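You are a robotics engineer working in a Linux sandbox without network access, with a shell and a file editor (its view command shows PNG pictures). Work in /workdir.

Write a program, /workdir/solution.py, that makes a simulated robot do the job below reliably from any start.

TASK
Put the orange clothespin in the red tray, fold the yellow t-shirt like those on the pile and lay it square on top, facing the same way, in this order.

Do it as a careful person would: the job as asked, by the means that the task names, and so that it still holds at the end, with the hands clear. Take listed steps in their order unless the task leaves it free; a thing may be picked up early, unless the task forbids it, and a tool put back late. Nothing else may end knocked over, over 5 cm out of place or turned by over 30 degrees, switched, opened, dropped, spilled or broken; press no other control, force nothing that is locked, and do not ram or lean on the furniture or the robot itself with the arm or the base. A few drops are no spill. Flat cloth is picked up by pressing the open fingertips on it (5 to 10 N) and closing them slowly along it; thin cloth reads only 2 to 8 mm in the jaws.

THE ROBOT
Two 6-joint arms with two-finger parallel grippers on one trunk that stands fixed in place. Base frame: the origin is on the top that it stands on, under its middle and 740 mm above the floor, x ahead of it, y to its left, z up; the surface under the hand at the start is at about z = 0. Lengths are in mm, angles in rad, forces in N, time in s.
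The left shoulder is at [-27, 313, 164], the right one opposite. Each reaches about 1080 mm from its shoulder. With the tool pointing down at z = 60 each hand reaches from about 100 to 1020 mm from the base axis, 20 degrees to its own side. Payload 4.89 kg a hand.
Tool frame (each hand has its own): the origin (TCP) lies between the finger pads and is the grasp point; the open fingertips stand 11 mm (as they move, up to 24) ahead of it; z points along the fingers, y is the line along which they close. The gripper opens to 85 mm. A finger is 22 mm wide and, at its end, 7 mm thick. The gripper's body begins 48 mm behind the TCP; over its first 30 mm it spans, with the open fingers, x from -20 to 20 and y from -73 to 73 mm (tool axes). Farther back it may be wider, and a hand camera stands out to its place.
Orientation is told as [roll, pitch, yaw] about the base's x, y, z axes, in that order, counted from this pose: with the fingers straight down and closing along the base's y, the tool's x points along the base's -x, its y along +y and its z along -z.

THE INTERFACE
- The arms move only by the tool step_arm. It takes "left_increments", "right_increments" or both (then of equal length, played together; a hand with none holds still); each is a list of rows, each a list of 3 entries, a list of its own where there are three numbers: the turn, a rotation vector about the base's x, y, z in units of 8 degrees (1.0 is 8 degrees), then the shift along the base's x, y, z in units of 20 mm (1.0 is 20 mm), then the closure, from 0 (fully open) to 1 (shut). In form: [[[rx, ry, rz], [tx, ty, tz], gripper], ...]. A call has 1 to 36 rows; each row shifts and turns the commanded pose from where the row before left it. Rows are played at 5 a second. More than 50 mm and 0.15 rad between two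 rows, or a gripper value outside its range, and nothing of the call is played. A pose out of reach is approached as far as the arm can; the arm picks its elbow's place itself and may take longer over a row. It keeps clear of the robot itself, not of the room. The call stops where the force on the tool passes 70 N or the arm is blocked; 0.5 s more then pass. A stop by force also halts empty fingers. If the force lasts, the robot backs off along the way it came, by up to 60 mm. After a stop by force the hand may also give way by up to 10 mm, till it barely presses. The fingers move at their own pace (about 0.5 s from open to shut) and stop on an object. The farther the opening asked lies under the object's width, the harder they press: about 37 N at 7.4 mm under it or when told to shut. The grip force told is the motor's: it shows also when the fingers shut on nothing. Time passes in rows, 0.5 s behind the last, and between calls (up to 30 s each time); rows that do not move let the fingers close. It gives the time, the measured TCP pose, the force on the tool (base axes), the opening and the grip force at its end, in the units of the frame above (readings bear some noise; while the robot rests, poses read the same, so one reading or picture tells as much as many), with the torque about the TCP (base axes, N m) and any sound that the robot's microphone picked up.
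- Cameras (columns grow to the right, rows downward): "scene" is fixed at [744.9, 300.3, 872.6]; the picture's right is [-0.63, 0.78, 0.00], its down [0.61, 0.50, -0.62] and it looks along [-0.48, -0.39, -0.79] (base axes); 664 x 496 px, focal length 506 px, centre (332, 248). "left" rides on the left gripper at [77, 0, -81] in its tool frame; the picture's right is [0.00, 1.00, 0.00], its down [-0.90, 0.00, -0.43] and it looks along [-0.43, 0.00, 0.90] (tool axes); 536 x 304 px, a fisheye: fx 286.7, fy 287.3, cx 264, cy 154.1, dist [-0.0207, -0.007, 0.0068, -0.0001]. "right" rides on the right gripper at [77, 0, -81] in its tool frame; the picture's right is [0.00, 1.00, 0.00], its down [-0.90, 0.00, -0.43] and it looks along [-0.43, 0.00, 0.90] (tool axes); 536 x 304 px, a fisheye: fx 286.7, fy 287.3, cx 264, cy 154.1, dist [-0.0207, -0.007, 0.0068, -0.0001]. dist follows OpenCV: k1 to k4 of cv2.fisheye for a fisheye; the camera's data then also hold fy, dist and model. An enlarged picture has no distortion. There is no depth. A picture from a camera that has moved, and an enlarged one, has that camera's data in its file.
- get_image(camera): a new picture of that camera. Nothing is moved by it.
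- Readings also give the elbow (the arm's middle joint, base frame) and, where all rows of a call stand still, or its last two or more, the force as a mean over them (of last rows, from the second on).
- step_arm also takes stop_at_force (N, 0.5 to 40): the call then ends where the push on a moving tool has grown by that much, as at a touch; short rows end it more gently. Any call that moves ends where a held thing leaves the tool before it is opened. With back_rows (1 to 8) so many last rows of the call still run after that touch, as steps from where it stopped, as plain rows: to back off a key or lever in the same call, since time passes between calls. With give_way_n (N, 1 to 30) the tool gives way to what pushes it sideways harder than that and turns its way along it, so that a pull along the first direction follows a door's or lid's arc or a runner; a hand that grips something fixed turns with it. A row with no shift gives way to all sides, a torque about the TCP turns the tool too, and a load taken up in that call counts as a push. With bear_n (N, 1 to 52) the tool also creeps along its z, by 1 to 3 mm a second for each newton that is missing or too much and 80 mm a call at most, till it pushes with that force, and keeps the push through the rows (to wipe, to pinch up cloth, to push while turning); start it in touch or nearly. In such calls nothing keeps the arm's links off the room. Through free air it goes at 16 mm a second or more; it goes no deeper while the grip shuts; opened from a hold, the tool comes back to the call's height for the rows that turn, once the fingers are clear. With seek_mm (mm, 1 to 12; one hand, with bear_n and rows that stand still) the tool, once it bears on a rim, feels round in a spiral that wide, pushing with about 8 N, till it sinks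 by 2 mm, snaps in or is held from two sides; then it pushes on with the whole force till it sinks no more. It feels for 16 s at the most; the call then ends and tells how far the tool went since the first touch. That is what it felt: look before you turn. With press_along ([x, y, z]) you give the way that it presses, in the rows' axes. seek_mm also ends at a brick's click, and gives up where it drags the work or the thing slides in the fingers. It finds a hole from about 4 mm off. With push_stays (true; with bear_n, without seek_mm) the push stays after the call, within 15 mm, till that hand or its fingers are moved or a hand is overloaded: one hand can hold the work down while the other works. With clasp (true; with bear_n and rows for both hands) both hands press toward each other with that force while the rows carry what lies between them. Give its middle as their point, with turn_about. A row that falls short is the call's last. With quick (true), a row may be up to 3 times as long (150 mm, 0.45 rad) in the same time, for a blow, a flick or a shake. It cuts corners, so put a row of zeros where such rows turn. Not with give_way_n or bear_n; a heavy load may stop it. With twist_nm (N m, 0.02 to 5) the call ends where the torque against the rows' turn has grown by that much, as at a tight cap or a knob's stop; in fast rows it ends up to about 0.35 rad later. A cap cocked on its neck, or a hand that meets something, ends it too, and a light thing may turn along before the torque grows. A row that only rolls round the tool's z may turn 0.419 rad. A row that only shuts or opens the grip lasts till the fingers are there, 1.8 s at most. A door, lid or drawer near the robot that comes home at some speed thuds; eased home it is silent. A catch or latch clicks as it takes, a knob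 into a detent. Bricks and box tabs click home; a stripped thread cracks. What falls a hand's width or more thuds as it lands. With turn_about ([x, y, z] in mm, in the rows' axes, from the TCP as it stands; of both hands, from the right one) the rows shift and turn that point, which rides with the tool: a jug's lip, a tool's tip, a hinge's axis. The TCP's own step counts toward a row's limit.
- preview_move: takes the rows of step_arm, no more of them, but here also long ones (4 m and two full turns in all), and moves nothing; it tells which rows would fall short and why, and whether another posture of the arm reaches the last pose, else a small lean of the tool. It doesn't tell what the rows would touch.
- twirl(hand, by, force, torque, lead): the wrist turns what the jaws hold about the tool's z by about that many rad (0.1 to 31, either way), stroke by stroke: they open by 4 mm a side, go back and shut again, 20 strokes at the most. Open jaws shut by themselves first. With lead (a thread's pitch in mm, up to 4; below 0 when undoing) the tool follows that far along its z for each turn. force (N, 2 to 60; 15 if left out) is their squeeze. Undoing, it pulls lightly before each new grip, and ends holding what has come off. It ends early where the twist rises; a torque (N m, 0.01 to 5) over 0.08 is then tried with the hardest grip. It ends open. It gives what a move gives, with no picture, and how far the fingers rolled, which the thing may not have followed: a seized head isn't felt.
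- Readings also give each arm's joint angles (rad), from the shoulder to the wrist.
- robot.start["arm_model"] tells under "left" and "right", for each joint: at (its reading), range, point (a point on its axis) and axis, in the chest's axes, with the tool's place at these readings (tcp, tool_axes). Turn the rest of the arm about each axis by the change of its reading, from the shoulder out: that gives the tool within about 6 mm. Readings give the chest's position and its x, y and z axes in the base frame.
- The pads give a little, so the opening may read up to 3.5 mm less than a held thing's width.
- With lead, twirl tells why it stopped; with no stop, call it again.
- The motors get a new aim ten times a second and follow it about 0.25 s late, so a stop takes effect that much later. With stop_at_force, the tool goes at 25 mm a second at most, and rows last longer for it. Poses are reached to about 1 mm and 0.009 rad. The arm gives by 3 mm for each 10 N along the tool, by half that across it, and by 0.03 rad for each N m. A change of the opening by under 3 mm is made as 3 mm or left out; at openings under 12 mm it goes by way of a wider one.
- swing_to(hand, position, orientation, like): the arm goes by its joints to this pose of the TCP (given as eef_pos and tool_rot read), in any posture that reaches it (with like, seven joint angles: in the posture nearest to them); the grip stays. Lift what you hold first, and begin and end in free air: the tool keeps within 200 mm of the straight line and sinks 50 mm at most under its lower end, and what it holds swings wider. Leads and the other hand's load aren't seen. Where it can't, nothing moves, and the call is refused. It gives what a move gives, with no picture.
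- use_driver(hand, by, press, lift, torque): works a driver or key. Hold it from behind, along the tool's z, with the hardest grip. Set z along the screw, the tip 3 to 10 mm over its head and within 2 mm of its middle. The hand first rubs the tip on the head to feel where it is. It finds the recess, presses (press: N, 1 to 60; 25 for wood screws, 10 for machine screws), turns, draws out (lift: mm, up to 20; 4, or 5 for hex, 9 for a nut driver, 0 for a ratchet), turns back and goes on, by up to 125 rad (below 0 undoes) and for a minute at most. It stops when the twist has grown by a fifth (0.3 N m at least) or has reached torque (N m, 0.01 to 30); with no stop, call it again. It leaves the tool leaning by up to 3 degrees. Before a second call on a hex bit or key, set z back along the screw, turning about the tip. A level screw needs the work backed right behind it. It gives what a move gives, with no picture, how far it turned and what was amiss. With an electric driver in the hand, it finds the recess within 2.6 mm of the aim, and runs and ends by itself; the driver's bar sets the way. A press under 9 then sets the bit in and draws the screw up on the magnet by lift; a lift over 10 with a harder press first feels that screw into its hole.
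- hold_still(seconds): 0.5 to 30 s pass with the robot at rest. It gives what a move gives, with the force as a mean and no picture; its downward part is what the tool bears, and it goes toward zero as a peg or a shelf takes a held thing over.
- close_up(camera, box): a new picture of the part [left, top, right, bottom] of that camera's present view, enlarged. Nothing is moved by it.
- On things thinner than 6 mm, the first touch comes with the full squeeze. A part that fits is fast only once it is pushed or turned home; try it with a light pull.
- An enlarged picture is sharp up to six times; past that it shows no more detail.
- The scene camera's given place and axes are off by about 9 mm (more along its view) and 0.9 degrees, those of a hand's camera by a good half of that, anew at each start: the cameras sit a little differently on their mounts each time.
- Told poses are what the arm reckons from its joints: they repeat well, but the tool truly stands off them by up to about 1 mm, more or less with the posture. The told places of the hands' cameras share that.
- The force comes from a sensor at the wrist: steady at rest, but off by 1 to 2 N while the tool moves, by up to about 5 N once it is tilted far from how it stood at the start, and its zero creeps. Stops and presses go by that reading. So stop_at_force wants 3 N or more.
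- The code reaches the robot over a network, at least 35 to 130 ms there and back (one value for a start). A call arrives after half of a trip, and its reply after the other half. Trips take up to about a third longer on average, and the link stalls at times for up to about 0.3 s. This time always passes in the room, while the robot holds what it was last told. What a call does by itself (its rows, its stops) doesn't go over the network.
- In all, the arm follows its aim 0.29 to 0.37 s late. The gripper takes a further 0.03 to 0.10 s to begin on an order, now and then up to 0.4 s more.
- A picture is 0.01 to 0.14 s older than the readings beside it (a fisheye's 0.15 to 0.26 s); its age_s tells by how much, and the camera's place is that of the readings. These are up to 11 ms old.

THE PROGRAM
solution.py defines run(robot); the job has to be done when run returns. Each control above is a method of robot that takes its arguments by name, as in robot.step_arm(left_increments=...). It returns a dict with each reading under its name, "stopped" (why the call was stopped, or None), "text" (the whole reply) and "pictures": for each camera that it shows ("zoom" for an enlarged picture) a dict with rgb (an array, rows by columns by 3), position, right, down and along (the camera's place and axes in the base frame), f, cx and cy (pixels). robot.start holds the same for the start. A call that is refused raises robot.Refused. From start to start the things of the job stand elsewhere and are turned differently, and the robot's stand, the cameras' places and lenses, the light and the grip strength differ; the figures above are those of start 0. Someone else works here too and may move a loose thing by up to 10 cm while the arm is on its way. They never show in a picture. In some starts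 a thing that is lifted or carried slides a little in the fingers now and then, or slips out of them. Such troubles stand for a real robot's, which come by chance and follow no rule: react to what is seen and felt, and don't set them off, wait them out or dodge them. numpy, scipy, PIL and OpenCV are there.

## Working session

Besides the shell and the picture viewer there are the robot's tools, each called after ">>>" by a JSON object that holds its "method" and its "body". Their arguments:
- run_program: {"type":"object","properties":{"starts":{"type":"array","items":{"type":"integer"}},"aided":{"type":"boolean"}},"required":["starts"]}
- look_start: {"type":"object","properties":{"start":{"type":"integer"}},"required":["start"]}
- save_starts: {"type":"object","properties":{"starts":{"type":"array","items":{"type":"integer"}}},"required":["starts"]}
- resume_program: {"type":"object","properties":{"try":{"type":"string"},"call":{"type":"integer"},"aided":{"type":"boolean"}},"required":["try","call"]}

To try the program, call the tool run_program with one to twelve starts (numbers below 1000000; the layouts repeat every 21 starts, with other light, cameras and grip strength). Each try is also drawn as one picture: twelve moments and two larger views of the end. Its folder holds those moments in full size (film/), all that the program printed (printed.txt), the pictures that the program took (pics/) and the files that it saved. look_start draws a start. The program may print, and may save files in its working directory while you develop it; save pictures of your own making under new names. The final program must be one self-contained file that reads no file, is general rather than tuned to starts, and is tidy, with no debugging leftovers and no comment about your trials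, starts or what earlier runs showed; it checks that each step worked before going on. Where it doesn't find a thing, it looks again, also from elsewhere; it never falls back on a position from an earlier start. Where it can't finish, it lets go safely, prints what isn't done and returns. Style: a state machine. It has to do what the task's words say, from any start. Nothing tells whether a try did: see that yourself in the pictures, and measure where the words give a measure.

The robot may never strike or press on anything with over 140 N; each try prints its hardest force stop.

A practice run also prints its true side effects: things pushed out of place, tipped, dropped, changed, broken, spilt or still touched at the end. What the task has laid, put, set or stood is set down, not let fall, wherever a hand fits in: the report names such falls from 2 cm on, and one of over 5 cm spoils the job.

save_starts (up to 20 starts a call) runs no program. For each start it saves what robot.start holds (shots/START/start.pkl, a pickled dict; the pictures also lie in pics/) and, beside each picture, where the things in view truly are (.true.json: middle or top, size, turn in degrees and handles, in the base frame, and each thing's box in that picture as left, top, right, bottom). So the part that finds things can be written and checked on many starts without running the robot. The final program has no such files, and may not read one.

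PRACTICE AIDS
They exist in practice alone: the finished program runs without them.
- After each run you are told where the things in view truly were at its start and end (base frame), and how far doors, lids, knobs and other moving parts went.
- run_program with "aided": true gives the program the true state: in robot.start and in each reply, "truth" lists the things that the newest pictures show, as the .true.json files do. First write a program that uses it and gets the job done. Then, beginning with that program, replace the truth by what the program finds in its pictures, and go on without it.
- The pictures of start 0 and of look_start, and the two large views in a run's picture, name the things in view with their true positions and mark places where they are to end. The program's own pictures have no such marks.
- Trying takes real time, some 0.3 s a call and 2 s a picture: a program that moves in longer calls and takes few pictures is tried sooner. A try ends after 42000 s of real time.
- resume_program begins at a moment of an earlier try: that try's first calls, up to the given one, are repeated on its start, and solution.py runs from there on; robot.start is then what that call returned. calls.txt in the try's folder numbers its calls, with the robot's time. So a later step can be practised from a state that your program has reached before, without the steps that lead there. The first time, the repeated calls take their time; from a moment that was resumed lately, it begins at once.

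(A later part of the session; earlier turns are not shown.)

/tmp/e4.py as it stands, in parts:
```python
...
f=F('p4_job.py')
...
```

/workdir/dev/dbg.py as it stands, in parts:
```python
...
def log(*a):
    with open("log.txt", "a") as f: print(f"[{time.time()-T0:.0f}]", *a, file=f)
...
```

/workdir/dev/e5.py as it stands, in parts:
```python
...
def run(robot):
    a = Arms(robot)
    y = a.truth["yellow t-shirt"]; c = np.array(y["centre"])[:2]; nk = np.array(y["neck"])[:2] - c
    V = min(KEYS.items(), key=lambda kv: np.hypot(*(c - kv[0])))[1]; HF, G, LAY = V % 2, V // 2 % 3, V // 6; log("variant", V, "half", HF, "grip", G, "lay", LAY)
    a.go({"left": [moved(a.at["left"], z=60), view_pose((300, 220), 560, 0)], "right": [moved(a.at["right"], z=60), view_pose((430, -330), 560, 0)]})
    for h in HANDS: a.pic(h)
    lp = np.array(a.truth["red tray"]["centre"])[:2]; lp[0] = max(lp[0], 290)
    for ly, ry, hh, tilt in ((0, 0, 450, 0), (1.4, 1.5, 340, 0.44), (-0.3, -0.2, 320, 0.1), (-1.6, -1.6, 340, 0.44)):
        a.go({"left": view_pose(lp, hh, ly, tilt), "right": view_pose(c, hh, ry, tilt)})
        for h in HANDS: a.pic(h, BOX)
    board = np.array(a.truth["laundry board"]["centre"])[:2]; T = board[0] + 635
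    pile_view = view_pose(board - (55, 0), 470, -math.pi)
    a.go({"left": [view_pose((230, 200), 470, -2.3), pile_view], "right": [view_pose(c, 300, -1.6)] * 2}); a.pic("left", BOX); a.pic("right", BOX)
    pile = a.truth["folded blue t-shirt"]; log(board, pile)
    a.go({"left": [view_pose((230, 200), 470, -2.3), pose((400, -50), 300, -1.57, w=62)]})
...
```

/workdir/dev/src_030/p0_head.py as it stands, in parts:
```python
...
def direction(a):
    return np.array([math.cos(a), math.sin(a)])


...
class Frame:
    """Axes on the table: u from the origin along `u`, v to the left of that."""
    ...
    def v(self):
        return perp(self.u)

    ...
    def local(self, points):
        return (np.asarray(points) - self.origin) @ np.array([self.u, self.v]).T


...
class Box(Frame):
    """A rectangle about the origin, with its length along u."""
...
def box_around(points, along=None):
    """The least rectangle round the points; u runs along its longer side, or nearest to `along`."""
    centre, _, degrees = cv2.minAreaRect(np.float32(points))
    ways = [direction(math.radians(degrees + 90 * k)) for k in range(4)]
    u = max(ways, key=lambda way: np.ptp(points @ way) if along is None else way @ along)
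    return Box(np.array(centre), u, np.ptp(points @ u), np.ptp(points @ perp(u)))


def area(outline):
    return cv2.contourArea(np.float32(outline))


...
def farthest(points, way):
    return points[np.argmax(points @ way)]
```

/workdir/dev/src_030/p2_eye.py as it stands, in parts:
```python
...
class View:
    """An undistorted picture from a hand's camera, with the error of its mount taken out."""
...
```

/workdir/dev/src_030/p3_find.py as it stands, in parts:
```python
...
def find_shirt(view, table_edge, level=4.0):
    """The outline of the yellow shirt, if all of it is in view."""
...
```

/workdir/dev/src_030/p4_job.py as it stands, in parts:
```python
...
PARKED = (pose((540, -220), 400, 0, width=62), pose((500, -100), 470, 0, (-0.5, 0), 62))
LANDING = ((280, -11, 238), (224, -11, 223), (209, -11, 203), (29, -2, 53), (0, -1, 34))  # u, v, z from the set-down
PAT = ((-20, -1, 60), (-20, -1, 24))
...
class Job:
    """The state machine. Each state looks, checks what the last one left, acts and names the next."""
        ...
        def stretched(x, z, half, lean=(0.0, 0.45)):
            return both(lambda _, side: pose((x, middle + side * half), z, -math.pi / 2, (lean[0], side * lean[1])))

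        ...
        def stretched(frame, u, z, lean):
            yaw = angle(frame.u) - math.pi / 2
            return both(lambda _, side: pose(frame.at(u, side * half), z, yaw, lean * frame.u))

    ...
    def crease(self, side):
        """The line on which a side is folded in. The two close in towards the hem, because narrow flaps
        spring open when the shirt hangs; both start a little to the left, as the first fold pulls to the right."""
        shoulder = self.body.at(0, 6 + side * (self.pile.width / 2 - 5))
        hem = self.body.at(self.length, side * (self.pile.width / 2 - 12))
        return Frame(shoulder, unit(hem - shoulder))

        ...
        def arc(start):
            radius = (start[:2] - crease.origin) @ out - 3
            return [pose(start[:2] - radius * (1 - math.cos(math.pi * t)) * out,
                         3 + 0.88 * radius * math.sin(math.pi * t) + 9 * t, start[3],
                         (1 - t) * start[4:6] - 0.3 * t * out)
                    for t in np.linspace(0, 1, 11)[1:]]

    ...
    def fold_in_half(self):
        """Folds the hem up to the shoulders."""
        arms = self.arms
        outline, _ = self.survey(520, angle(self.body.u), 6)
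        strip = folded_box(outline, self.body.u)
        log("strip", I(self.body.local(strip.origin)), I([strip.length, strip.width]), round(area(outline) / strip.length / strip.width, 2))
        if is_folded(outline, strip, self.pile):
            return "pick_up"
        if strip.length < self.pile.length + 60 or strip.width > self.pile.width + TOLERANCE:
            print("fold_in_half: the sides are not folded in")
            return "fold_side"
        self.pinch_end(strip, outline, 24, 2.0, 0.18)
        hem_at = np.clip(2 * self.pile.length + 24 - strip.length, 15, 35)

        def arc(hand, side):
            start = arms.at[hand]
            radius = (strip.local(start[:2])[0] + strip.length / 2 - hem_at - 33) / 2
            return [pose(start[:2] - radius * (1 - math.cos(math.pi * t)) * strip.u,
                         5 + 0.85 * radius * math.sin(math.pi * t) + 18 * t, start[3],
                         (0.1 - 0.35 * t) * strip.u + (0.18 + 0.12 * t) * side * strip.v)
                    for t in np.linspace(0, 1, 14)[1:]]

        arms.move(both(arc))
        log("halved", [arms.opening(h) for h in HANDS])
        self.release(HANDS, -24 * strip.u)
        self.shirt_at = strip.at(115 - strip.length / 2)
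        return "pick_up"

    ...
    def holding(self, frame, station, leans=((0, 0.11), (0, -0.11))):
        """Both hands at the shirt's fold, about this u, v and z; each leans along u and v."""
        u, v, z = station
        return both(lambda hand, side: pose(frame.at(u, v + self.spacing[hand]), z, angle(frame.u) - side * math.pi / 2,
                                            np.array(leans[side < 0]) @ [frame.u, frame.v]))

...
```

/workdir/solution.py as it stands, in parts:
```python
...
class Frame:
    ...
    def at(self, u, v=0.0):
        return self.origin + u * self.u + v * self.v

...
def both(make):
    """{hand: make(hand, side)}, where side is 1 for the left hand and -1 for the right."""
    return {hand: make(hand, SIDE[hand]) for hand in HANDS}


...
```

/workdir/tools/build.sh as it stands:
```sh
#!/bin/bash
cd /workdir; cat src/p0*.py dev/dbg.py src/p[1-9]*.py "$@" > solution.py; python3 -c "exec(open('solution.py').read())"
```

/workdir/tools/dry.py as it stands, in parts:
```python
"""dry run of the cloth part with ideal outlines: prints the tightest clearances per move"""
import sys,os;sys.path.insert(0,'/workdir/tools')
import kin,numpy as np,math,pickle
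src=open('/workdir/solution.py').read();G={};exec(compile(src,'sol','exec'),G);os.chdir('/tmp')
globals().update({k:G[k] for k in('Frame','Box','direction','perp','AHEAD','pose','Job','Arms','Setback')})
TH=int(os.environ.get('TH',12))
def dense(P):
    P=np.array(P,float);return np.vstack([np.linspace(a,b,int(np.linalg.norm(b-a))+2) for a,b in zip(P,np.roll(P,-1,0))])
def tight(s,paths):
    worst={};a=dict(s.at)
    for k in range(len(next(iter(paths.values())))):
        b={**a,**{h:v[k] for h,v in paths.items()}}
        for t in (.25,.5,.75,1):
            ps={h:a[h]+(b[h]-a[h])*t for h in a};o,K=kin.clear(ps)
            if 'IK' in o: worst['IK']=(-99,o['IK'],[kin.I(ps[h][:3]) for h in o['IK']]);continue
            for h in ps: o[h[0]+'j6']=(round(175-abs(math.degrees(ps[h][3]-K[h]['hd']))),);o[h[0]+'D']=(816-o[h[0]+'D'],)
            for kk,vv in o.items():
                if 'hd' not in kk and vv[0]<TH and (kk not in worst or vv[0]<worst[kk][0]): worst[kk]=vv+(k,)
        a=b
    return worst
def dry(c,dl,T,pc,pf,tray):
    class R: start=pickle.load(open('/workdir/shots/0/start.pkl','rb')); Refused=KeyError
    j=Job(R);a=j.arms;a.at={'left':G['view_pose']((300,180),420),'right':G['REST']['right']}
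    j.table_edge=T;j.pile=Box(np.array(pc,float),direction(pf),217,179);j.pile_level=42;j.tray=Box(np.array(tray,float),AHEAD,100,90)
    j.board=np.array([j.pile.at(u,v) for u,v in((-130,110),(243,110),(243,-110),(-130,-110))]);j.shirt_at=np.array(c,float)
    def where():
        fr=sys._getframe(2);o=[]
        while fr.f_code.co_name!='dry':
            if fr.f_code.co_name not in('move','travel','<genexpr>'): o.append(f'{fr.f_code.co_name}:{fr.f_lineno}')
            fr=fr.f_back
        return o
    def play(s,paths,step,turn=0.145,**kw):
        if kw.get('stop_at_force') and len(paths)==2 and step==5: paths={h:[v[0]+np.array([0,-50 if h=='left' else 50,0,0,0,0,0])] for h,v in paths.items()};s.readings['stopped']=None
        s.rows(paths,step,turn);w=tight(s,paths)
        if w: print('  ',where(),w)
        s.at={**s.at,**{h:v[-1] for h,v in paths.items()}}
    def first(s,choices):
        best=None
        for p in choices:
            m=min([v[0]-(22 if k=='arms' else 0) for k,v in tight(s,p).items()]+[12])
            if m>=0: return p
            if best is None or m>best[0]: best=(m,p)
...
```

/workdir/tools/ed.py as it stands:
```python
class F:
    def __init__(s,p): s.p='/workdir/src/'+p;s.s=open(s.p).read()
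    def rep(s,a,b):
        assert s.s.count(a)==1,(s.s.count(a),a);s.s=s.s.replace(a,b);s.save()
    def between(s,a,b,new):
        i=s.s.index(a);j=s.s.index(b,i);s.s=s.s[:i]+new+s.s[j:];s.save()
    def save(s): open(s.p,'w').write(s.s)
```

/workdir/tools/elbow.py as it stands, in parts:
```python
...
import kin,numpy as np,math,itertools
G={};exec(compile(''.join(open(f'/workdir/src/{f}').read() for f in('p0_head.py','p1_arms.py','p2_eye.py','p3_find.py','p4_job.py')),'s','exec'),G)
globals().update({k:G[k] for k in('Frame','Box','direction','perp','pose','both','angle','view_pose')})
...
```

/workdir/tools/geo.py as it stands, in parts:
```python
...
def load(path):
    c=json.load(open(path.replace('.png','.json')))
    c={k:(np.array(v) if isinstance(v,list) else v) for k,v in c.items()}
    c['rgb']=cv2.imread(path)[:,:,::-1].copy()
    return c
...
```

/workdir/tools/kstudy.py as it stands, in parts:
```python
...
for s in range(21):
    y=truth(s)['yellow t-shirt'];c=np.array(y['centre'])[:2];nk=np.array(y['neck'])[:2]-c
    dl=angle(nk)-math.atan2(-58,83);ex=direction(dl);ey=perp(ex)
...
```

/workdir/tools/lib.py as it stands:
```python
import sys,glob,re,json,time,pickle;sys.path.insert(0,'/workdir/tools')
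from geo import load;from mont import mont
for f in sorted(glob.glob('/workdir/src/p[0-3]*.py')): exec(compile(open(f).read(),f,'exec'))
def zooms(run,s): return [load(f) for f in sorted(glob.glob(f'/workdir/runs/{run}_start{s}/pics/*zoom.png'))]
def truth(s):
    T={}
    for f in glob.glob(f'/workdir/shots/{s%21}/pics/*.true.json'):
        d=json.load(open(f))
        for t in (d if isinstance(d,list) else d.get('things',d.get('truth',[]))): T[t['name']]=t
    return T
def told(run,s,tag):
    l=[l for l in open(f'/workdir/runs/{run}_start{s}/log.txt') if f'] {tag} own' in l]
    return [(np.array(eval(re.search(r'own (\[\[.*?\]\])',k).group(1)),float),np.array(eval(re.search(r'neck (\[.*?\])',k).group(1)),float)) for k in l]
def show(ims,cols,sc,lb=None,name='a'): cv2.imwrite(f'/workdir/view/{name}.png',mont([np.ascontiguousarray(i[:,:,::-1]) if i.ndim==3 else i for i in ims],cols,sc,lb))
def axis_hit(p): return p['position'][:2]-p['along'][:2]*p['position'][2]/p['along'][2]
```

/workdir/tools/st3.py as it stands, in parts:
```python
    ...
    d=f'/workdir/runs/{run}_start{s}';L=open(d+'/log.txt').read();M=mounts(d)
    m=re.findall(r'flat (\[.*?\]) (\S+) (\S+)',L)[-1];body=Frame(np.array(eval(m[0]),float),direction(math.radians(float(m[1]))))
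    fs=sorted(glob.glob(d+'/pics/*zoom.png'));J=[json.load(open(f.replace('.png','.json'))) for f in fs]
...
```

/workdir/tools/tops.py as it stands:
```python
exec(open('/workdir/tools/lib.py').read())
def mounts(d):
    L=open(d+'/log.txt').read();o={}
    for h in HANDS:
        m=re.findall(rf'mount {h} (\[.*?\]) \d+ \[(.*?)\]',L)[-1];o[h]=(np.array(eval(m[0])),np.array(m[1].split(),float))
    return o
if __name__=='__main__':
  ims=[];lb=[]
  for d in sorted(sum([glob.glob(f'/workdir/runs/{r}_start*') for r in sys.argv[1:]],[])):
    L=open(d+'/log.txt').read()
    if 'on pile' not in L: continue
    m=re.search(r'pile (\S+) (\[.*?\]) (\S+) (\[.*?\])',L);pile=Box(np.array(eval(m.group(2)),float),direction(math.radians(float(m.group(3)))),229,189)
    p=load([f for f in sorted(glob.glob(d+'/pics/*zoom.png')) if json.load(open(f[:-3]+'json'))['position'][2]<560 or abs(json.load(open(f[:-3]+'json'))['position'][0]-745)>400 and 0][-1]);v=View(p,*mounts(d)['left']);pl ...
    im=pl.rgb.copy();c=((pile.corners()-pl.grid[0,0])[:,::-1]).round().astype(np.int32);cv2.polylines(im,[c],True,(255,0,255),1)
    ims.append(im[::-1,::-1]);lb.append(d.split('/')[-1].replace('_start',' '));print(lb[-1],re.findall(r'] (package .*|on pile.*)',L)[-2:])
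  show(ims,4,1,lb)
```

View /workdir/view/a.png

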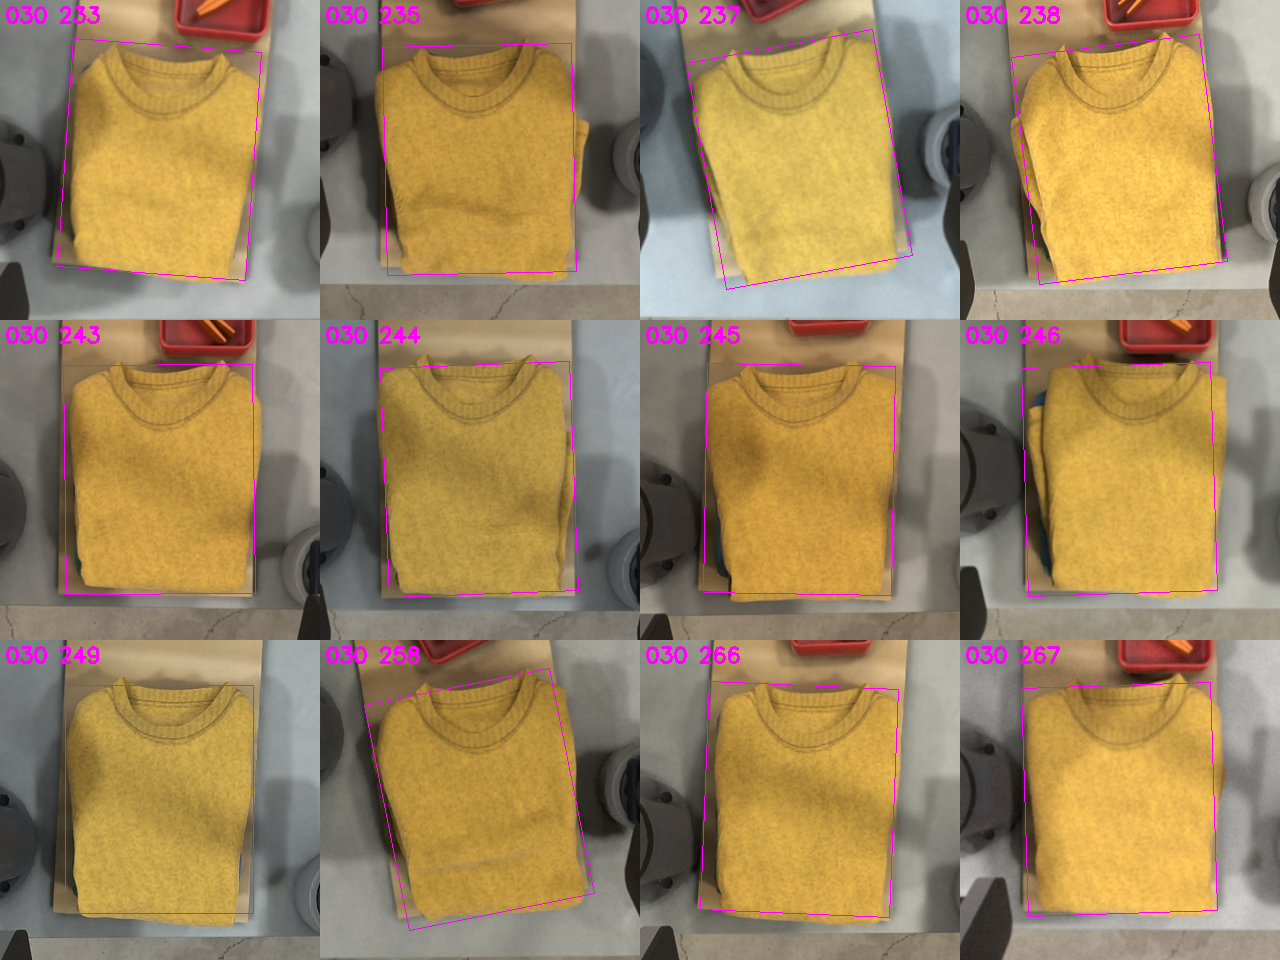

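```bash
cd /workdir && cat > tools/prof.py <<'E'
exec(open('/workdir/tools/lib.py').read())
from tops import mounts
np.set_printoptions(precision=0,suppress=True,linewidth=170)
def one(d):
    L=open(d+'/log.txt').read()
    if 'on pile' not in L: return None
    M=mounts(d)
    m=re.findall(r'flat (\[.*?\]) (\S+)',L)[-1];body=Frame(np.array(eval(m[0]),float),direction(math.radians(float(m[1]))))
    m=re.findall(r'pile (\S+) (\[.*?\]) (\S+) (\[\d+, \d+\])\n',L)[-1];pile=Box(np.array(eval(m[1]),float),direction(math.radians(float(m[2]))),229,189)
    lev=float(m[0])
    if lev>60: return None
    fs=sorted(glob.glob(d+'/pics/*zoom.png'));J=[json.load(open(f.replace('.png','.json'))) for f in fs]
    a=[f for f,j in zip(fs,J) if abs(j['position'][2]-520)<4 and j['position'][1]<80][-1]
    b=[f for f,j in zip(fs,J) if abs(j['position'][2]-420)<4 and j['position'][1]<0][-1]
    e=[f for f,j in zip(fs,J) if j['position'][2]<560 and j['position'][0]<200][-1]
    s=body.local(find_shirt(View(load(a),*M['right']),800,8));k=body.local(find_shirt(View(load(b),*M['right']),800,12));o=find_shirt(View(load(e),*M['left']),800,lev+20)
    if o is None: return None
    o=pile.local(o)
    def E(l,u): v=l[np.abs(l[:,0]-u)<3,1];return v.min(),v.max()
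    S=np.array([E(s,u) for u in (30,70,120,170,220,300,400)]);K=np.array([E(k,u) for u in (30,70,120,170,195)]);O=np.array([E(o,u) for u in (85,60,30,0,-30,-60,-95)])
    bb=box_around(o);fill=area(o)/bb.length/bb.width
    med=np.median(O,axis=0);out=max(med[0]-o[:,1].min(),o[:,1].max()-med[1])
    c=np.mean([farthest(o,np.array([1,k*.25])) for k in(1,-1)],axis=0)[1]-O.mean()
    return S,K,O,[np.ptp(o[:,0]),np.ptp(o[:,1]),100*fill,out,c,o[:,0].min(),o[:,0].max(),o[:,1].min(),o[:,1].max()],(re.findall(r'variant (.*)',L) or [''])[0]
for r in sys.argv[1:]:
    R=[(d[-3:],one(d)) for d in sorted(glob.glob(f'/workdir/runs/{r}_start*'))];R=[(n,x) for n,x in R if x]
    for var in sorted({x[4] for _,x in R}):
        G=[(n,x) for n,x in R if x[4]==var];print('run',r,var,len(G))
        for i,nm in enumerate(('strip u30,70,120,170,220,300,400','pack','pile u85..-95')):
            A=np.array([x[i] for _,x in G]);print('  ',nm,'width',np.ptp(A,axis=2).mean(0),'sd',np.ptp(A,axis=2).std(0),'mid',A.mean(2).mean(0))
        A=np.array([x[3] for _,x in G]);print('   len wid fill out collar umin umax vmin vmax',A.mean(0),A.std(0),'out',A[:,3],'wid',A[:,1],[n for n,_ in G])
E
python3 tools/prof.py 028 029 030
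```

```text
run 028  11
   strip u30,70,120,170,220,300,400 width [164. 174. 170. 164. 163. 158. 149.] sd [7. 4. 4. 4. 4. 5. 5.] mid [-2.  1.  1. -0. -0. -1. -3.]
   pack width [154. 173. 171. 166. 164.] sd [7. 4. 4. 4. 5.] mid [-4.  1.  1. -0. -0.]
   pile u85..-95 width [190. 198. 199. 191. 183. 175. 166.] sd [8. 8. 7. 8. 8. 6. 5.] mid [ 0.  1. -0.  0.  1.  2.  0.]
   len wid fill out collar umin umax vmin vmax [ 240.  202.   85.    9.   -1. -118.  122. -101.  101.] [ 6.  8.  1.  2. 10.  5.  4.  6.  7.] out [13.  6.  7.  6.  8.  9. 11.  9. 12.  9.  9.] wid [213. 191. 198. 194. 217. 195. 200. 205. 204. 201. 198.] ['111', '148', '150', '151', '153', '154', '155', '157', '158', '159', '160']
run 029  11
   strip u30,70,120,170,220,300,400 width [159. 169. 163. 158. 157. 151. 143.] sd [9. 6. 4. 3. 4. 3. 3.] mid [ 1.  2.  1.  0.  1. -1. -2.]
   pack width [151. 168. 164. 160. 159.] sd [7. 6. 4. 4. 4.] mid [-3.  2.  1.  1.  1.]
   pile u85..-95 width [189. 191. 188. 181. 174. 168. 158.] sd [13. 11.  9.  8.  8.  6.  5.] mid [ 1.  2.  2.  2.  3.  2. -1.]
   len wid fill out collar umin umax vmin vmax [ 238.  194.   86.    8.    0. -115.  123.  -96.   99.] [ 7. 11.  2.  4.  7.  3.  6.  7.  6.] out [ 4.  5.  7.  7.  7. 16.  8. 15.  6.  5. 12.] wid [181. 188. 195. 178. 199. 214. 191. 214. 186. 199. 195.] ['210', '211', '214', '217', '219', '223', '224', '225', '228', '229', '230']
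run 030  12
   strip u30,70,120,170,220,300,400 width [151. 166. 163. 159. 159. 157. 150.] sd [6. 3. 2. 2. 3. 4. 5.] mid [ 2.  4.  3.  1.  0. -1. -5.]
   pack width [147. 165. 165. 165. 165.] sd [5. 3. 3. 5. 5.] mid [-2.  4.  2.  2.  1.]
   pile u85..-95 width [183. 190. 193. 188. 180. 172. 164.] sd [6. 6. 7. 7. 7. 6. 6.] mid [-5. -3. -3. -3. -1. -1. -2.]
   len wid fill out collar umin umax vmin vmax [ 240.  195.   87.    7.   -7. -120.  120. -101.   94.] [5. 7. 2. 3. 6. 3. 5. 5. 5.] out [ 4. 14.  3. 11.  6.  8.  6. 10.  6.  5.  4.  5.] wid [187. 211. 194. 202. 191. 194. 189. 200. 185. 201. 185. 197.] ['233', '235', '237', '238', '243', '244', '245', '246', '249', '258', '266', '267']
```

```bash
cd /workdir && python3 - <<'E'
exec(open('/workdir/tools/ed.py').read())
f=F('p4_job.py')
f.rep('6 + side * (self.pile.width / 2 - 5))','4 + side * (self.pile.width / 2 - 6))')
f.rep('side * (self.pile.width / 2 - 12))','side * (self.pile.width / 2 - 14))')
f.rep('np.clip(2 * self.pile.length + 24 - strip.length, 15, 35)','np.clip(2 * self.pile.length + 12 - strip.length, 6, 35)')
f.rep('((280, -11, 238), (224, -11, 223), (209, -11, 203),','((280, -10, 238), (224, -10, 223), (209, -10, 203),')
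import pickle
P={s:[round(float(x)) for x in pickle.load(open(f'shots/{s}/start.pkl','rb'))['left_eef_pos']] for s in range(21)}
open('dev/hook_fault.py','w').write('''
import sys
LAYOUTS = %r
# layout: (state, source snippet of the call, which such call, hand, share of the rows, stop the call)
FAULTS = {
    0: ("place_pin", "[goal] * 3", 1, "left", 0.0, True),
    1: ("spread", "stretched(460, 400, min(", 1, "right", 0.9, False),
    3: ("lay_flat", "stretched(place, -105", 1, "left", 0.3, True),
    8: ("fold_side", "arc(arms.at[hand])", 1, "right", 0.3, False),
    9: ("fold_side", "arc(arms.at[hand])", 2, "left", 0.35, True),
    10: ("fold_in_half", "both(arc)", 1, "right", 0.2, True),
    11: ("pick_up", "self.holding(shirt, station)", 1, "left", 0.15, True),
    16: ("spread", "path[-1:]", 1, "right", 0.0, True),
}
SOURCE = open(__file__).read().split("\\n") if "__file__" in globals() else None
class Faulty:
    def __init__(self, robot, fault): self.robot, self.fault, self.seen, self.t = robot, fault, 0, 0
    def __getattr__(self, name): return getattr(self.robot, name)
    def step_arm(self, **kw):
        if self.fault:
            state, lines, which, hand, share, stop = self.fault
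            fr, chain = sys._getframe(1), []
            while fr: chain.append((fr.f_code.co_name, fr.f_lineno)); fr = fr.f_back
            if any(n == state for n, _ in chain) and any(l in lines for _, l in chain):
                self.seen += 1
                if self.seen == which:
                    self.fault = None
                    keys = [k for k in kw if k.endswith("increments")]
                    k = int(share * len(kw[keys[0]]))
                    if k: self.robot.step_arm(**{**kw, **{n: kw[n][:k] for n in keys}})
                    reply = self.robot.step_arm(**{hand + "_increments": [[[0, 0, 0], [0, 0, z], g] for z, g in ((0, .65), (0, .65), (1.2, .65), (1.2, .65), (0, .65), (0, 1), (0, 1), (0, 1), (-2.4, 1))]})
                    log("FAULT", state, hand, reply[hand + "_grip_width"])
                    if stop: return {**reply, "stopped": "the held thing left the tool"}
                    return self.robot.step_arm(**{**kw, **{n: kw[n][k:] for n in keys}})
        reply = self.robot.step_arm(**kw)
        self.t = reply["t"]
        return reply
def run(robot):
    here = np.array(robot.start["left_eef_pos"])
    layout = min(LAYOUTS, key=lambda s: np.linalg.norm(here - LAYOUTS[s]))
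    fault = FAULTS.get(layout)
    if fault: fault = (fault[0], LINES[fault[1]], *fault[2:])
    log("variant", "fault" if fault else "clean")
    log("layout", layout, np.linalg.norm(here - LAYOUTS[layout]).round(), fault)
    proxy = Faulty(robot, fault)
    job = Job(proxy)
    for name in ("spread", "lay_flat", "check_flat", "fold_side", "fold_in_half", "pick_up"):
        def wrapped(state=getattr(job, name), name=name):
            log("STATE", name, round(proxy.t))
            return "end" if proxy.t > 380 and name in ("spread", "lay_flat") else state()
        setattr(job, name, wrapped)
    job.run()
''' % P)
E
sed -i '/^SOURCE = /d' dev/hook_fault.py
cat > tools/build_fault.sh <<'E'
#!/bin/bash
cd /workdir; tools/build.sh dev/hook_fault.py
python3 - <<'P'
src=open('solution.py').read();G={};exec(src,G);L=src.split('\n');end=next(i for i,l in enumerate(L) if l.startswith('LAYOUTS'))
o={f[1]:[i+1 for i,l in enumerate(L[:end]) if f[1] in l] for f in G['FAULTS'].values()};print(o)
open('solution.py','a').write(f'LINES = {o!r}\n')
import itertools,numpy as np
print(min(np.linalg.norm(np.subtract(a,b)) for a,b in itertools.combinations(G['LAYOUTS'].values(),2)))
P
E
chmod +x tools/build_fault.sh; tools/build_fault.sh; python3 - <<'E'
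import json,glob
# do the hands start at the same pose in a repeated layout?
for d in ('030_start237','030_start258','029_start216'):
    f=sorted(glob.glob(f'/workdir/runs/{d}/pics/000_left.json'))
    print(d,[json.load(open(x))['position'] for x in f])
print(json.load(open(glob.glob('/workdir/shots/6/pics/*left.json')[0]))['position'])
E
```

```text
{'[goal] * 3': [911], 'stretched(460, 400, min(': [1005], 'stretched(place, -105': [1043], 'arc(arms.at[hand])': [1108], 'both(arc)': [1150], 'self.holding(shirt, station)': [1180], 'path[-1:]': [987]}
18.24828759089466
030_start237 [[398.2, -14.2, 342.2]]
030_start258 [[398.3, -6.3, 361.1]]
029_start216 [[461.2, 649.6, 456.2]]
[535.9, 71.5, 351.6]
```

```bash
cd /workdir && python3 - <<'E'
import re,itertools
exec(open('/workdir/tools/lib.py').read())
use=[0,1,3,8,9,10,11,16,6,15,4,19]
P={}
for s in use:
    T=truth(s);P[s]=T['red tray']['centre'][:2]+T['yellow t-shirt']['centre'][:2] if 'red tray' in T else T['red tray inside']['top'][:2]+T['yellow t-shirt']['centre'][:2]
print(P);print(sorted((round(np.linalg.norm(np.subtract(P[a],P[b])*[3,3,1,1])),a,b) for a,b in itertools.combinations(P,2))[:5])
s=open('dev/hook_fault.py').read()
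s=re.sub(r'LAYOUTS = .*',f'LAYOUTS = {P!r}',s)
i=s.index('def run(robot):');j=s.index('    for name in ("spread"')
s=s[:i]+'''def run(robot):
    proxy = Faulty(robot, None)
    job = Job(proxy)
    def look_around(state=job.look_around):
        result = state()
        here = np.r_[job.tray.origin, job.shirt_at]
        layout = min(LAYOUTS, key=lambda s: np.linalg.norm((here - LAYOUTS[s]) * [3, 3, 1, 1]))
        fault = FAULTS.get(layout)
        proxy.fault = fault and (fault[0], LINES[fault[1]], *fault[2:])
        log("variant", "fault" if fault and layout else "clean")
        log("layout", layout, fault)
        return result
    job.look_around = look_around
'''+s[j:]
open('dev/hook_fault.py','w').write(s)
E
tools/build_fault.sh; cp -r src dev/src_031
```

```text
{0: [288.0, 155.0, 425.0, -478.0], 1: [286.0, 151.0, 505.0, -483.0], 3: [318.0, 188.0, 496.0, -462.0], 8: [288.0, 155.0, 457.0, -446.0], 9: [282.0, 125.0, 496.0, -509.0], 10: [333.0, 203.0, 461.0, -454.0], 11: [309.0, 174.0, 493.0, -485.0], 16: [283.0, 139.0, 480.0, -428.0], 6: [198.0, 221.0, 284.0, -415.0], 15: [238.0, 181.0, 437.0, -390.0], 4: [218.0, 191.0, 334.0, -436.0], 19: [263.0, 141.0, 458.0, -550.0]}
[(45, 0, 8), (55, 3, 11), (58, 8, 16), (62, 1, 8), (71, 1, 16)]
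{'[goal] * 3': [911], 'stretched(460, 400, min(': [1005], 'stretched(place, -105': [1043], 'arc(arms.at[hand])': [1108], 'both(arc)': [1150], 'self.holding(shirt, station)': [1180], 'path[-1:]': [987]}
28.548204847240395
```

>>> {"method": "run_program", "body": {"starts": [273,274,276,281,282,283,284,289,279,288,277,292]}}

```text
start 273: the program ran to its end; ended at 276 s after 157 calls; force stops 0; side effects: none; picture: runs/031_start273/film.png
truly, at the start (base frame, mm): orange clothespin middle [370.0, 253.0, 8.0], turned 159.0 degrees; red tray inside top [288.0, 155.0, 15.0], turned -90.0 degrees; yellow t-shirt middle [425.0, -478.0, 28.0], its own corners (two of the hem, then the upper outer ends) [[374.0, -437.0, 2.0], [365.0, -528.0, 2.0], [383.0, -566.0, 1.0], [416.0, -385.0, 1.0]], the middle of its top edge [508.0, -536.0, 2.0], 20% lying open; red tray middle [288.0, 155.0, 26.0], turned -90.0 degrees
truly, at the end (base frame, mm): orange clothespin middle [287.0, 154.0, 23.0], turned 139.0 degrees; red tray inside top [288.0, 155.0, 15.0], turned -90.0 degrees; yellow t-shirt middle [99.0, 203.0, 67.0], its own corners (two of the hem, then the upper outer ends) [[194.0, 247.0, 57.0], [173.0, 157.0, 58.0], [137.0, 257.0, 71.0], [150.0, 154.0, 77.0]], the middle of its top edge [216.0, 211.0, 54.0], 25% lying open; folded blue t-shirt middle [105.0, 202.0, 42.0], turned -89.0 degrees; folded green t-shirt middle [103.0, 205.0, 21.0], turned -91.0 degrees; laundry board middle [160.0, 205.0, 6.0], turned -90.0 degrees; red tray middle [288.0, 155.0, 26.0], turned -90.0 degrees
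place_pin: a move was cut short (the held thing left the tool)
Done.

start 274: the program ran to its end; ended at 364 s after 179 calls; force stops 0; side effects: none; picture: runs/031_start274/film.png
truly, at the start (base frame, mm): orange clothespin middle [332.0, 258.0, 19.0], turned -35.0 degrees; red tray inside top [286.0, 151.0, 15.0], turned -89.0 degrees; yellow t-shirt middle [506.0, -483.0, 28.0], its own corners (two of the hem, then the upper outer ends) [[441.0, -474.0, 2.0], [481.0, -557.0, 2.0], [515.0, -579.0, 1.0], [451.0, -408.0, 1.0]], the middle of its top edge [607.0, -490.0, 2.0], 21% lying open; red tray middle [286.0, 151.0, 26.0], turned -89.0 degrees
truly, at the end (base frame, mm): orange clothespin middle [285.0, 151.0, 23.0], turned -40.0 degrees; red tray inside top [286.0, 151.0, 15.0], turned -89.0 degrees; yellow t-shirt middle [576.0, -146.0, 7.0], its own corners (two of the hem, then the upper outer ends) [[452.0, -344.0, 2.0], [638.0, -374.0, 5.0], [514.0, -58.0, 29.0], [422.0, -14.0, 5.0]], the middle of its top edge [658.0, 32.0, 4.0], 63% lying open; empty can middle [565.0, 670.0, 161.0], turned 10.0 degrees; new apple sauce jar middle [480.0, 680.0, 157.0], turned -10.0 degrees; new plum jam jar middle [380.0, 680.0, 157.0], turned -10.0 degrees; empty can middle [640.0, 670.0, 161.0], turned -30.0 degrees; red tray middle [286.0, 151.0, 26.0], turned -89.0 degrees; empty can middle [640.0, 755.0, 161.0], turned 50.0 degrees
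spread: the right hand holds no cloth
lay_flat: the hem does not lie open
lay_flat: the hem does not lie open
lay_flat: the hem does not lie open
lay_flat: the hem does not lie open
spread: the t-shirt is not where it was
lay_flat: the hem does not lie open
Not done: fold the t-shirt, lay it square on the pile

start 276: the program ran to its end; ended at 398 s after 194 calls; force stops 0; side effects: none; picture: runs/031_start276/film.png
truly, at the start (base frame, mm): orange clothespin middle [280.0, 365.0, 8.0], turned 152.0 degrees; red tray inside top [318.0, 188.0, 15.0], turned 160.0 degrees; yellow t-shirt middle [496.0, -462.0, 28.0], its own corners (two of the hem, then the upper outer ends) [[431.0, -450.0, 2.0], [468.0, -534.0, 2.0], [501.0, -558.0, 1.0], [444.0, -384.0, 1.0]], the middle of its top edge [597.0, -473.0, 2.0], 20% lying open; canning lid middle [480.0, 680.0, 211.0], turned -10.0 degrees; empty can middle [565.0, 670.0, 161.0], turned 10.0 degrees; canning lid middle [380.0, 680.0, 211.0], turned -10.0 degrees; new apple sauce jar middle [480.0, 680.0, 157.0], turned -10.0 degrees; empty can middle [640.0, 670.0, 161.0], turned -30.0 degrees; empty can middle [640.0, 755.0, 161.0], turned 50.0 degrees; new plum jam jar middle [380.0, 680.0, 157.0], turned -10.0 degrees; jar sealer head middle [120.0, 771.0, 287.0], slid to 0.2 (shut 0.0, open 36.0); jar sealer middle [165.0, 780.0, 230.0], turned 0.0 degrees
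truly, at the end (base frame, mm): orange clothespin middle [317.0, 188.0, 23.0], turned 111.0 degrees; red tray inside top [318.0, 188.0, 15.0], turned 160.0 degrees; yellow t-shirt middle [563.0, -163.0, 7.0], its own corners (two of the hem, then the upper outer ends) [[516.0, 88.0, 13.0], [591.0, -28.0, 12.0], [673.0, -367.0, 14.0], [417.0, -150.0, 1.0]], the middle of its top edge [528.0, -331.0, 4.0], 68% lying open; red tray middle [318.0, 188.0, 26.0], turned 160.0 degrees; laundry board middle [160.0, 205.0, 6.0], turned -90.0 degrees; roller parts board middle [635.0, 175.0, -248.0], turned -90.0 degrees
truly, parts that move: jar sealer head slides from 0 (shut) to 36 (open) mm: 0.2 at the start, 0.2 to 0.2 on the way, 0.2 at the end
lay_flat: a move was cut short (the held thing left the tool)
lay_flat: the hem does not lie open
lay_flat: the hem does not lie open
lay_flat: the hem does not lie open
lay_flat: the hem does not lie open
lay_flat: the hem does not lie open
spread: the t-shirt is not where it was
spread: the t-shirt is not where it was
Not done: fold the t-shirt, lay it square on the pile

start 281: the program ran to its end; ended at 239 s after 145 calls; force stops 0; side effects: none; picture: runs/031_start281/film.png
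truly, at the start (base frame, mm): orange clothespin middle [302.0, 359.0, 8.0], turned 45.0 degrees; red tray inside top [288.0, 155.0, 15.0], turned -90.0 degrees; yellow t-shirt middle [457.0, -446.0, 28.0], its own corners (two of the hem, then the upper outer ends) [[392.0, -454.0, 2.0], [453.0, -523.0, 2.0], [491.0, -537.0, 1.0], [385.0, -387.0, 1.0]], the middle of its top edge [557.0, -426.0, 2.0], 20% lying open; canning lid middle [480.0, 680.0, 211.0], turned -10.0 degrees; canning lid middle [380.0, 680.0, 211.0], turned -10.0 degrees; new apple sauce jar middle [480.0, 680.0, 157.0], turned -10.0 degrees; new plum jam jar middle [380.0, 680.0, 157.0], turned -10.0 degrees; empty can middle [565.0, 670.0, 161.0], turned 10.0 degrees; empty can middle [640.0, 670.0, 161.0], turned -30.0 degrees; empty can middle [640.0, 755.0, 161.0], turned 50.0 degrees; jar sealer middle [165.0, 780.0, 230.0], turned 0.0 degrees; jar sealer head middle [120.0, 771.0, 287.0], slid to 0.2 (shut 0.0, open 36.0)
truly, at the end (base frame, mm): orange clothespin middle [287.0, 156.0, 23.0], turned 40.0 degrees; red tray inside top [288.0, 155.0, 15.0], turned -90.0 degrees; yellow t-shirt middle [87.0, 205.0, 67.0], its own corners (two of the hem, then the upper outer ends) [[173.0, 243.0, 63.0], [165.0, 172.0, 64.0], [124.0, 243.0, 66.0], [141.0, 250.0, 75.0]], the middle of its top edge [207.0, 194.0, 54.0], 27% lying open; folded blue t-shirt middle [105.0, 202.0, 42.0], turned -89.0 degrees; folded green t-shirt middle [103.0, 205.0, 21.0], turned -91.0 degrees; laundry board middle [160.0, 205.0, 6.0], turned -90.0 degrees; red tray middle [288.0, 155.0, 26.0], turned -90.0 degrees
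truly, parts that move: jar sealer head slides from 0 (shut) to 36 (open) mm: 0.2 at the start, 0.2 to 0.2 on the way, 0.2 at the end
Done.

start 282: the program ran to its end; ended at 262 s after 155 calls; force stops 0; side effects: none; picture: runs/031_start282/film.png
truly, at the start (base frame, mm): orange clothespin middle [353.0, 222.0, 8.0], turned -176.0 degrees; red tray inside top [282.0, 125.0, 15.0], turned -93.0 degrees; yellow t-shirt middle [495.0, -509.0, 28.0], its own corners (two of the hem, then the upper outer ends) [[431.0, -500.0, 2.0], [470.0, -583.0, 2.0], [504.0, -606.0, 1.0], [441.0, -434.0, 1.0]], the middle of its top edge [597.0, -517.0, 2.0], 20% lying open; red tray middle [282.0, 125.0, 26.0], turned -93.0 degrees
truly, at the end (base frame, mm): orange clothespin middle [282.0, 125.0, 23.0], turned -143.0 degrees; red tray inside top [282.0, 125.0, 15.0], turned -93.0 degrees; yellow t-shirt middle [91.0, 183.0, 68.0], its own corners (two of the hem, then the upper outer ends) [[193.0, 234.0, 68.0], [149.0, 146.0, 62.0], [140.0, 193.0, 60.0], [146.0, 148.0, 75.0]], the middle of its top edge [212.0, 194.0, 54.0], 28% lying open; folded blue t-shirt middle [101.0, 181.0, 42.0], turned -91.0 degrees; folded green t-shirt middle [100.0, 182.0, 21.0], turned -94.0 degrees; laundry board middle [156.0, 181.0, 6.0], turned -93.0 degrees; red tray middle [282.0, 125.0, 26.0], turned -93.0 degrees
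fold_side: a move was cut short (the held thing left the tool)
Done.

start 283: the program ran to its end; ended at 248 s after 145 calls; force stops 0; side effects: none; picture: runs/031_start283/film.png
truly, at the start (base frame, mm): orange clothespin middle [345.0, 330.0, 15.0], turned 147.0 degrees; red tray inside top [333.0, 203.0, 15.0], turned 14.0 degrees; yellow t-shirt middle [461.0, -454.0, 28.0], its own corners (two of the hem, then the upper outer ends) [[396.0, -455.0, 2.0], [449.0, -530.0, 2.0], [485.0, -548.0, 1.0], [395.0, -388.0, 1.0]], the middle of its top edge [563.0, -445.0, 2.0], 20% lying open; canning lid middle [480.0, 680.0, 211.0], turned -10.0 degrees; canning lid middle [380.0, 680.0, 211.0], turned -10.0 degrees; new apple sauce jar middle [480.0, 680.0, 157.0], turned -10.0 degrees; new plum jam jar middle [380.0, 680.0, 157.0], turned -10.0 degrees; empty can middle [565.0, 670.0, 161.0], turned 10.0 degrees; empty can middle [640.0, 670.0, 161.0], turned -30.0 degrees; jar sealer pump middle [235.0, 800.0, 256.0], slid to -0.0 (shut 0.0, open 40.0); empty can middle [640.0, 755.0, 161.0], turned 50.0 degrees; jar sealer middle [165.0, 780.0, 230.0], turned 0.0 degrees
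truly, at the end (base frame, mm): orange clothespin middle [333.0, 203.0, 23.0], turned 144.0 degrees; red tray inside top [333.0, 203.0, 15.0], turned 14.0 degrees; yellow t-shirt middle [94.0, 202.0, 67.0], its own corners (two of the hem, then the upper outer ends) [[190.0, 260.0, 57.0], [186.0, 166.0, 61.0], [132.0, 240.0, 68.0], [147.0, 157.0, 74.0]], the middle of its top edge [204.0, 207.0, 54.0], 27% lying open; folded blue t-shirt middle [105.0, 202.0, 42.0], turned -89.0 degrees; folded green t-shirt middle [103.0, 205.0, 21.0], turned -91.0 degrees; laundry board middle [160.0, 205.0, 6.0], turned -90.0 degrees
truly, parts that move: jar sealer pump slides from 0 (shut) to 40 (open) mm: -0 at the start, -0 to -0 on the way, -0 at the end
fold_in_half: a move was cut short (the held thing left the tool)
Done.

start 284: the program ran to its end; ended at 271 s after 154 calls; force stops 0; side effects: none; picture: runs/031_start284/film.png
truly, at the start (base frame, mm): orange clothespin middle [283.0, 317.0, 15.0], turned -129.0 degrees; red tray inside top [309.0, 174.0, 15.0], turned 175.0 degrees; yellow t-shirt middle [493.0, -485.0, 28.0], its own corners (two of the hem, then the upper outer ends) [[428.0, -485.0, 2.0], [480.0, -561.0, 2.0], [516.0, -579.0, 1.0], [428.0, -418.0, 1.0]], the middle of its top edge [595.0, -477.0, 2.0], 21% lying open; red tray middle [309.0, 174.0, 26.0], turned 175.0 degrees
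truly, at the end (base frame, mm): orange clothespin middle [310.0, 171.0, 23.0], turned -132.0 degrees; red tray inside top [309.0, 174.0, 15.0], turned 175.0 degrees; yellow t-shirt middle [89.0, 190.0, 65.0], its own corners (two of the hem, then the upper outer ends) [[180.0, 257.0, 56.0], [146.0, 165.0, 69.0], [128.0, 231.0, 66.0], [128.0, 138.0, 71.0]], the middle of its top edge [212.0, 173.0, 54.0], 29% lying open; folded blue t-shirt middle [104.0, 192.0, 42.0], turned -89.0 degrees; folded green t-shirt middle [102.0, 195.0, 21.0], turned -92.0 degrees; laundry board middle [159.0, 195.0, 6.0], turned -90.0 degrees; red tray middle [309.0, 174.0, 26.0], turned 175.0 degrees
pick_up: a move was cut short (the held thing left the tool)
Done.

start 289: the program ran to its end; ended at 317 s after 203 calls; force stops 0; side effects: none; picture: runs/031_start289/film.png
truly, at the start (base frame, mm): orange clothespin middle [276.0, 321.0, 15.0], turned 161.0 degrees; red tray inside top [283.0, 139.0, 15.0], turned -94.0 degrees; yellow t-shirt middle [480.0, -428.0, 28.0], its own corners (two of the hem, then the upper outer ends) [[427.0, -390.0, 2.0], [424.0, -481.0, 2.0], [444.0, -517.0, 1.0], [466.0, -335.0, 1.0]], the middle of its top edge [567.0, -481.0, 2.0], 20% lying open; red tray middle [283.0, 139.0, 26.0], turned -94.0 degrees
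truly, at the end (base frame, mm): orange clothespin middle [285.0, 140.0, 23.0], turned 136.0 degrees; red tray inside top [283.0, 139.0, 15.0], turned -94.0 degrees; yellow t-shirt middle [499.0, -116.0, 4.0], its own corners (two of the hem, then the upper outer ends) [[475.0, 157.0, 5.0], [692.0, -34.0, 14.0], [538.0, -303.0, 11.0], [243.0, -102.0, 8.0]], the middle of its top edge [412.0, -293.0, 2.0], 91% lying open; empty can middle [565.0, 670.0, 161.0], turned 10.0 degrees; empty can middle [640.0, 670.0, 161.0], turned -30.0 degrees; red tray middle [283.0, 139.0, 26.0], turned -94.0 degrees
spread: a move was cut short (the held thing left the tool)
lay_flat: the hem does not lie open
lay_flat: the hem does not lie open
lay_flat: the hem does not lie open
check_flat: the t-shirt does not lie flat on its front
lay_flat: the hem does not lie open
spread: no posture reaches there
spread: no posture reaches there
Not done: fold the t-shirt, lay it square on the pile

start 279: the program ran to its end; ended at 237 s after 150 calls; force stops 0; side effects: none; picture: runs/031_start279/film.png
truly, at the start (base frame, mm): orange clothespin middle [181.0, 339.0, 17.0], turned -129.0 degrees; red tray inside top [198.0, 221.0, 15.0], turned 27.0 degrees; yellow t-shirt middle [284.0, -415.0, 28.0], its own corners (two of the hem, then the upper outer ends) [[221.0, -398.0, 2.0], [251.0, -485.0, 2.0], [281.0, -512.0, 1.0], [239.0, -333.0, 1.0]], the middle of its top edge [384.0, -434.0, 2.0], 20% lying open
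truly, at the end (base frame, mm): orange clothespin middle [197.0, 221.0, 23.0], turned -101.0 degrees; red tray inside top [198.0, 221.0, 15.0], turned 27.0 degrees; yellow t-shirt middle [-15.0, 185.0, 67.0], its own corners (two of the hem, then the upper outer ends) [[63.0, 262.0, 55.0], [49.0, 149.0, 57.0], [6.0, 237.0, 75.0], [57.0, 146.0, 65.0]], the middle of its top edge [105.0, 197.0, 54.0], 27% lying open; folded blue t-shirt middle [-4.0, 189.0, 42.0], turned -80.0 degrees; folded green t-shirt middle [-4.0, 199.0, 21.0], turned -83.0 degrees; laundry board middle [50.0, 201.0, 6.0], turned -81.0 degrees; red tray middle [198.0, 221.0, 26.0], turned 27.0 degrees
truly, parts that move: fabric dyes drawer slides from 0 (shut) to 241 (open) mm: 0 at the start, 0 to 0 on the way, 0 at the end; cedar blocks drawer slides from 0 (shut) to 241 (open) mm: 0 at the start, 0 to 0 on the way, 0 at the end
Done.

start 288: the program ran to its end; ended at 227 s after 135 calls; force stops 0; side effects: none; picture: runs/031_start288/film.png
truly, at the start (base frame, mm): orange clothespin middle [273.0, 387.0, 8.0], turned -73.0 degrees; red tray inside top [238.0, 181.0, 15.0], turned -90.0 degrees; yellow t-shirt middle [437.0, -390.0, 28.0], its own corners (two of the hem, then the upper outer ends) [[379.0, -360.0, 2.0], [390.0, -451.0, 2.0], [414.0, -484.0, 1.0], [410.0, -301.0, 1.0]], the middle of its top edge [531.0, -429.0, 2.0], 21% lying open; red tray middle [238.0, 181.0, 26.0], turned -90.0 degrees
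truly, at the end (base frame, mm): orange clothespin middle [238.0, 181.0, 23.0], turned -40.0 degrees; red tray inside top [238.0, 181.0, 15.0], turned -90.0 degrees; yellow t-shirt middle [41.0, 218.0, 67.0], its own corners (two of the hem, then the upper outer ends) [[142.0, 254.0, 58.0], [114.0, 180.0, 54.0], [81.0, 265.0, 71.0], [103.0, 191.0, 74.0]], the middle of its top edge [157.0, 214.0, 54.0], 27% lying open; folded blue t-shirt middle [55.0, 227.0, 42.0], turned -89.0 degrees; folded green t-shirt middle [53.0, 231.0, 21.0], turned -91.0 degrees; laundry board middle [110.0, 231.0, 6.0], turned -90.0 degrees; red tray middle [238.0, 181.0, 26.0], turned -90.0 degrees
truly, parts that move: fabric dyes drawer slides from 0 (shut) to 241 (open) mm: 0 at the start, 0 to 0 on the way, 0 at the end
Done.

start 277: the program ran to its end; ended at 230 s after 140 calls; force stops 0; side effects: none; picture: runs/031_start277/film.png
truly, at the start (base frame, mm): orange clothespin middle [188.0, 341.0, 8.0], turned 80.0 degrees; red tray inside top [218.0, 191.0, 15.0], turned 100.0 degrees; yellow t-shirt middle [334.0, -436.0, 28.0], its own corners (two of the hem, then the upper outer ends) [[274.0, -409.0, 2.0], [289.0, -500.0, 2.0], [315.0, -531.0, 1.0], [303.0, -348.0, 1.0]], the middle of its top edge [429.0, -472.0, 2.0], 21% lying open
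truly, at the end (base frame, mm): orange clothespin middle [215.0, 193.0, 23.0], turned 50.0 degrees; red tray inside top [218.0, 191.0, 15.0], turned 100.0 degrees; yellow t-shirt middle [-1.0, 202.0, 68.0], its own corners (two of the hem, then the upper outer ends) [[91.0, 232.0, 55.0], [62.0, 172.0, 64.0], [37.0, 246.0, 74.0], [51.0, 156.0, 77.0]], the middle of its top edge [111.0, 207.0, 54.0], 25% lying open; folded blue t-shirt middle [5.0, 202.0, 42.0], turned -89.0 degrees; folded green t-shirt middle [3.0, 205.0, 21.0], turned -91.0 degrees; laundry board middle [60.0, 205.0, 6.0], turned -90.0 degrees; red tray middle [218.0, 191.0, 26.0], turned 100.0 degrees
truly, parts that move: fabric dyes drawer slides from 0 (shut) to 241 (open) mm: 0 at the start, 0 to 0 on the way, 0 at the end
Done.

start 292: the program ran to its end; ended at 234 s after 133 calls; force stops 0; side effects: none; picture: runs/031_start292/film.png
truly, at the start (base frame, mm): orange clothespin middle [340.0, 323.0, 8.0], turned -137.0 degrees; red tray inside top [263.0, 141.0, 15.0], turned -98.0 degrees; yellow t-shirt middle [458.0, -550.0, 28.0], its own corners (two of the hem, then the upper outer ends) [[400.0, -520.0, 2.0], [410.0, -611.0, 2.0], [435.0, -644.0, 1.0], [432.0, -460.0, 1.0]], the middle of its top edge [552.0, -590.0, 2.0], 21% lying open; canning lid middle [430.0, 630.0, 211.0], turned -10.0 degrees; empty can middle [515.0, 620.0, 161.0], turned 10.0 degrees; canning lid middle [330.0, 630.0, 211.0], turned -10.0 degrees; new apple sauce jar middle [430.0, 630.0, 157.0], turned -10.0 degrees; empty can middle [590.0, 620.0, 161.0], turned -30.0 degrees; new plum jam jar middle [330.0, 630.0, 157.0], turned -10.0 degrees; empty can middle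 [590.0, 705.0, 161.0], turned 50.0 degrees
truly, at the end (base frame, mm): orange clothespin middle [263.0, 140.0, 23.0], turned -149.0 degrees; red tray inside top [263.0, 141.0, 15.0], turned -98.0 degrees; yellow t-shirt middle [70.0, 215.0, 67.0], its own corners (two of the hem, then the upper outer ends) [[178.0, 237.0, 59.0], [146.0, 170.0, 56.0], [111.0, 266.0, 64.0], [112.0, 158.0, 73.0]], the middle of its top edge [182.0, 210.0, 55.0], 25% lying open; folded blue t-shirt middle [87.0, 212.0, 42.0], turned -96.0 degrees; folded green t-shirt middle [86.0, 210.0, 21.0], turned -99.0 degrees; laundry board middle [142.0, 208.0, 6.0], turned -98.0 degrees; red tray middle [263.0, 141.0, 26.0], turned -98.0 degrees
Done.
```

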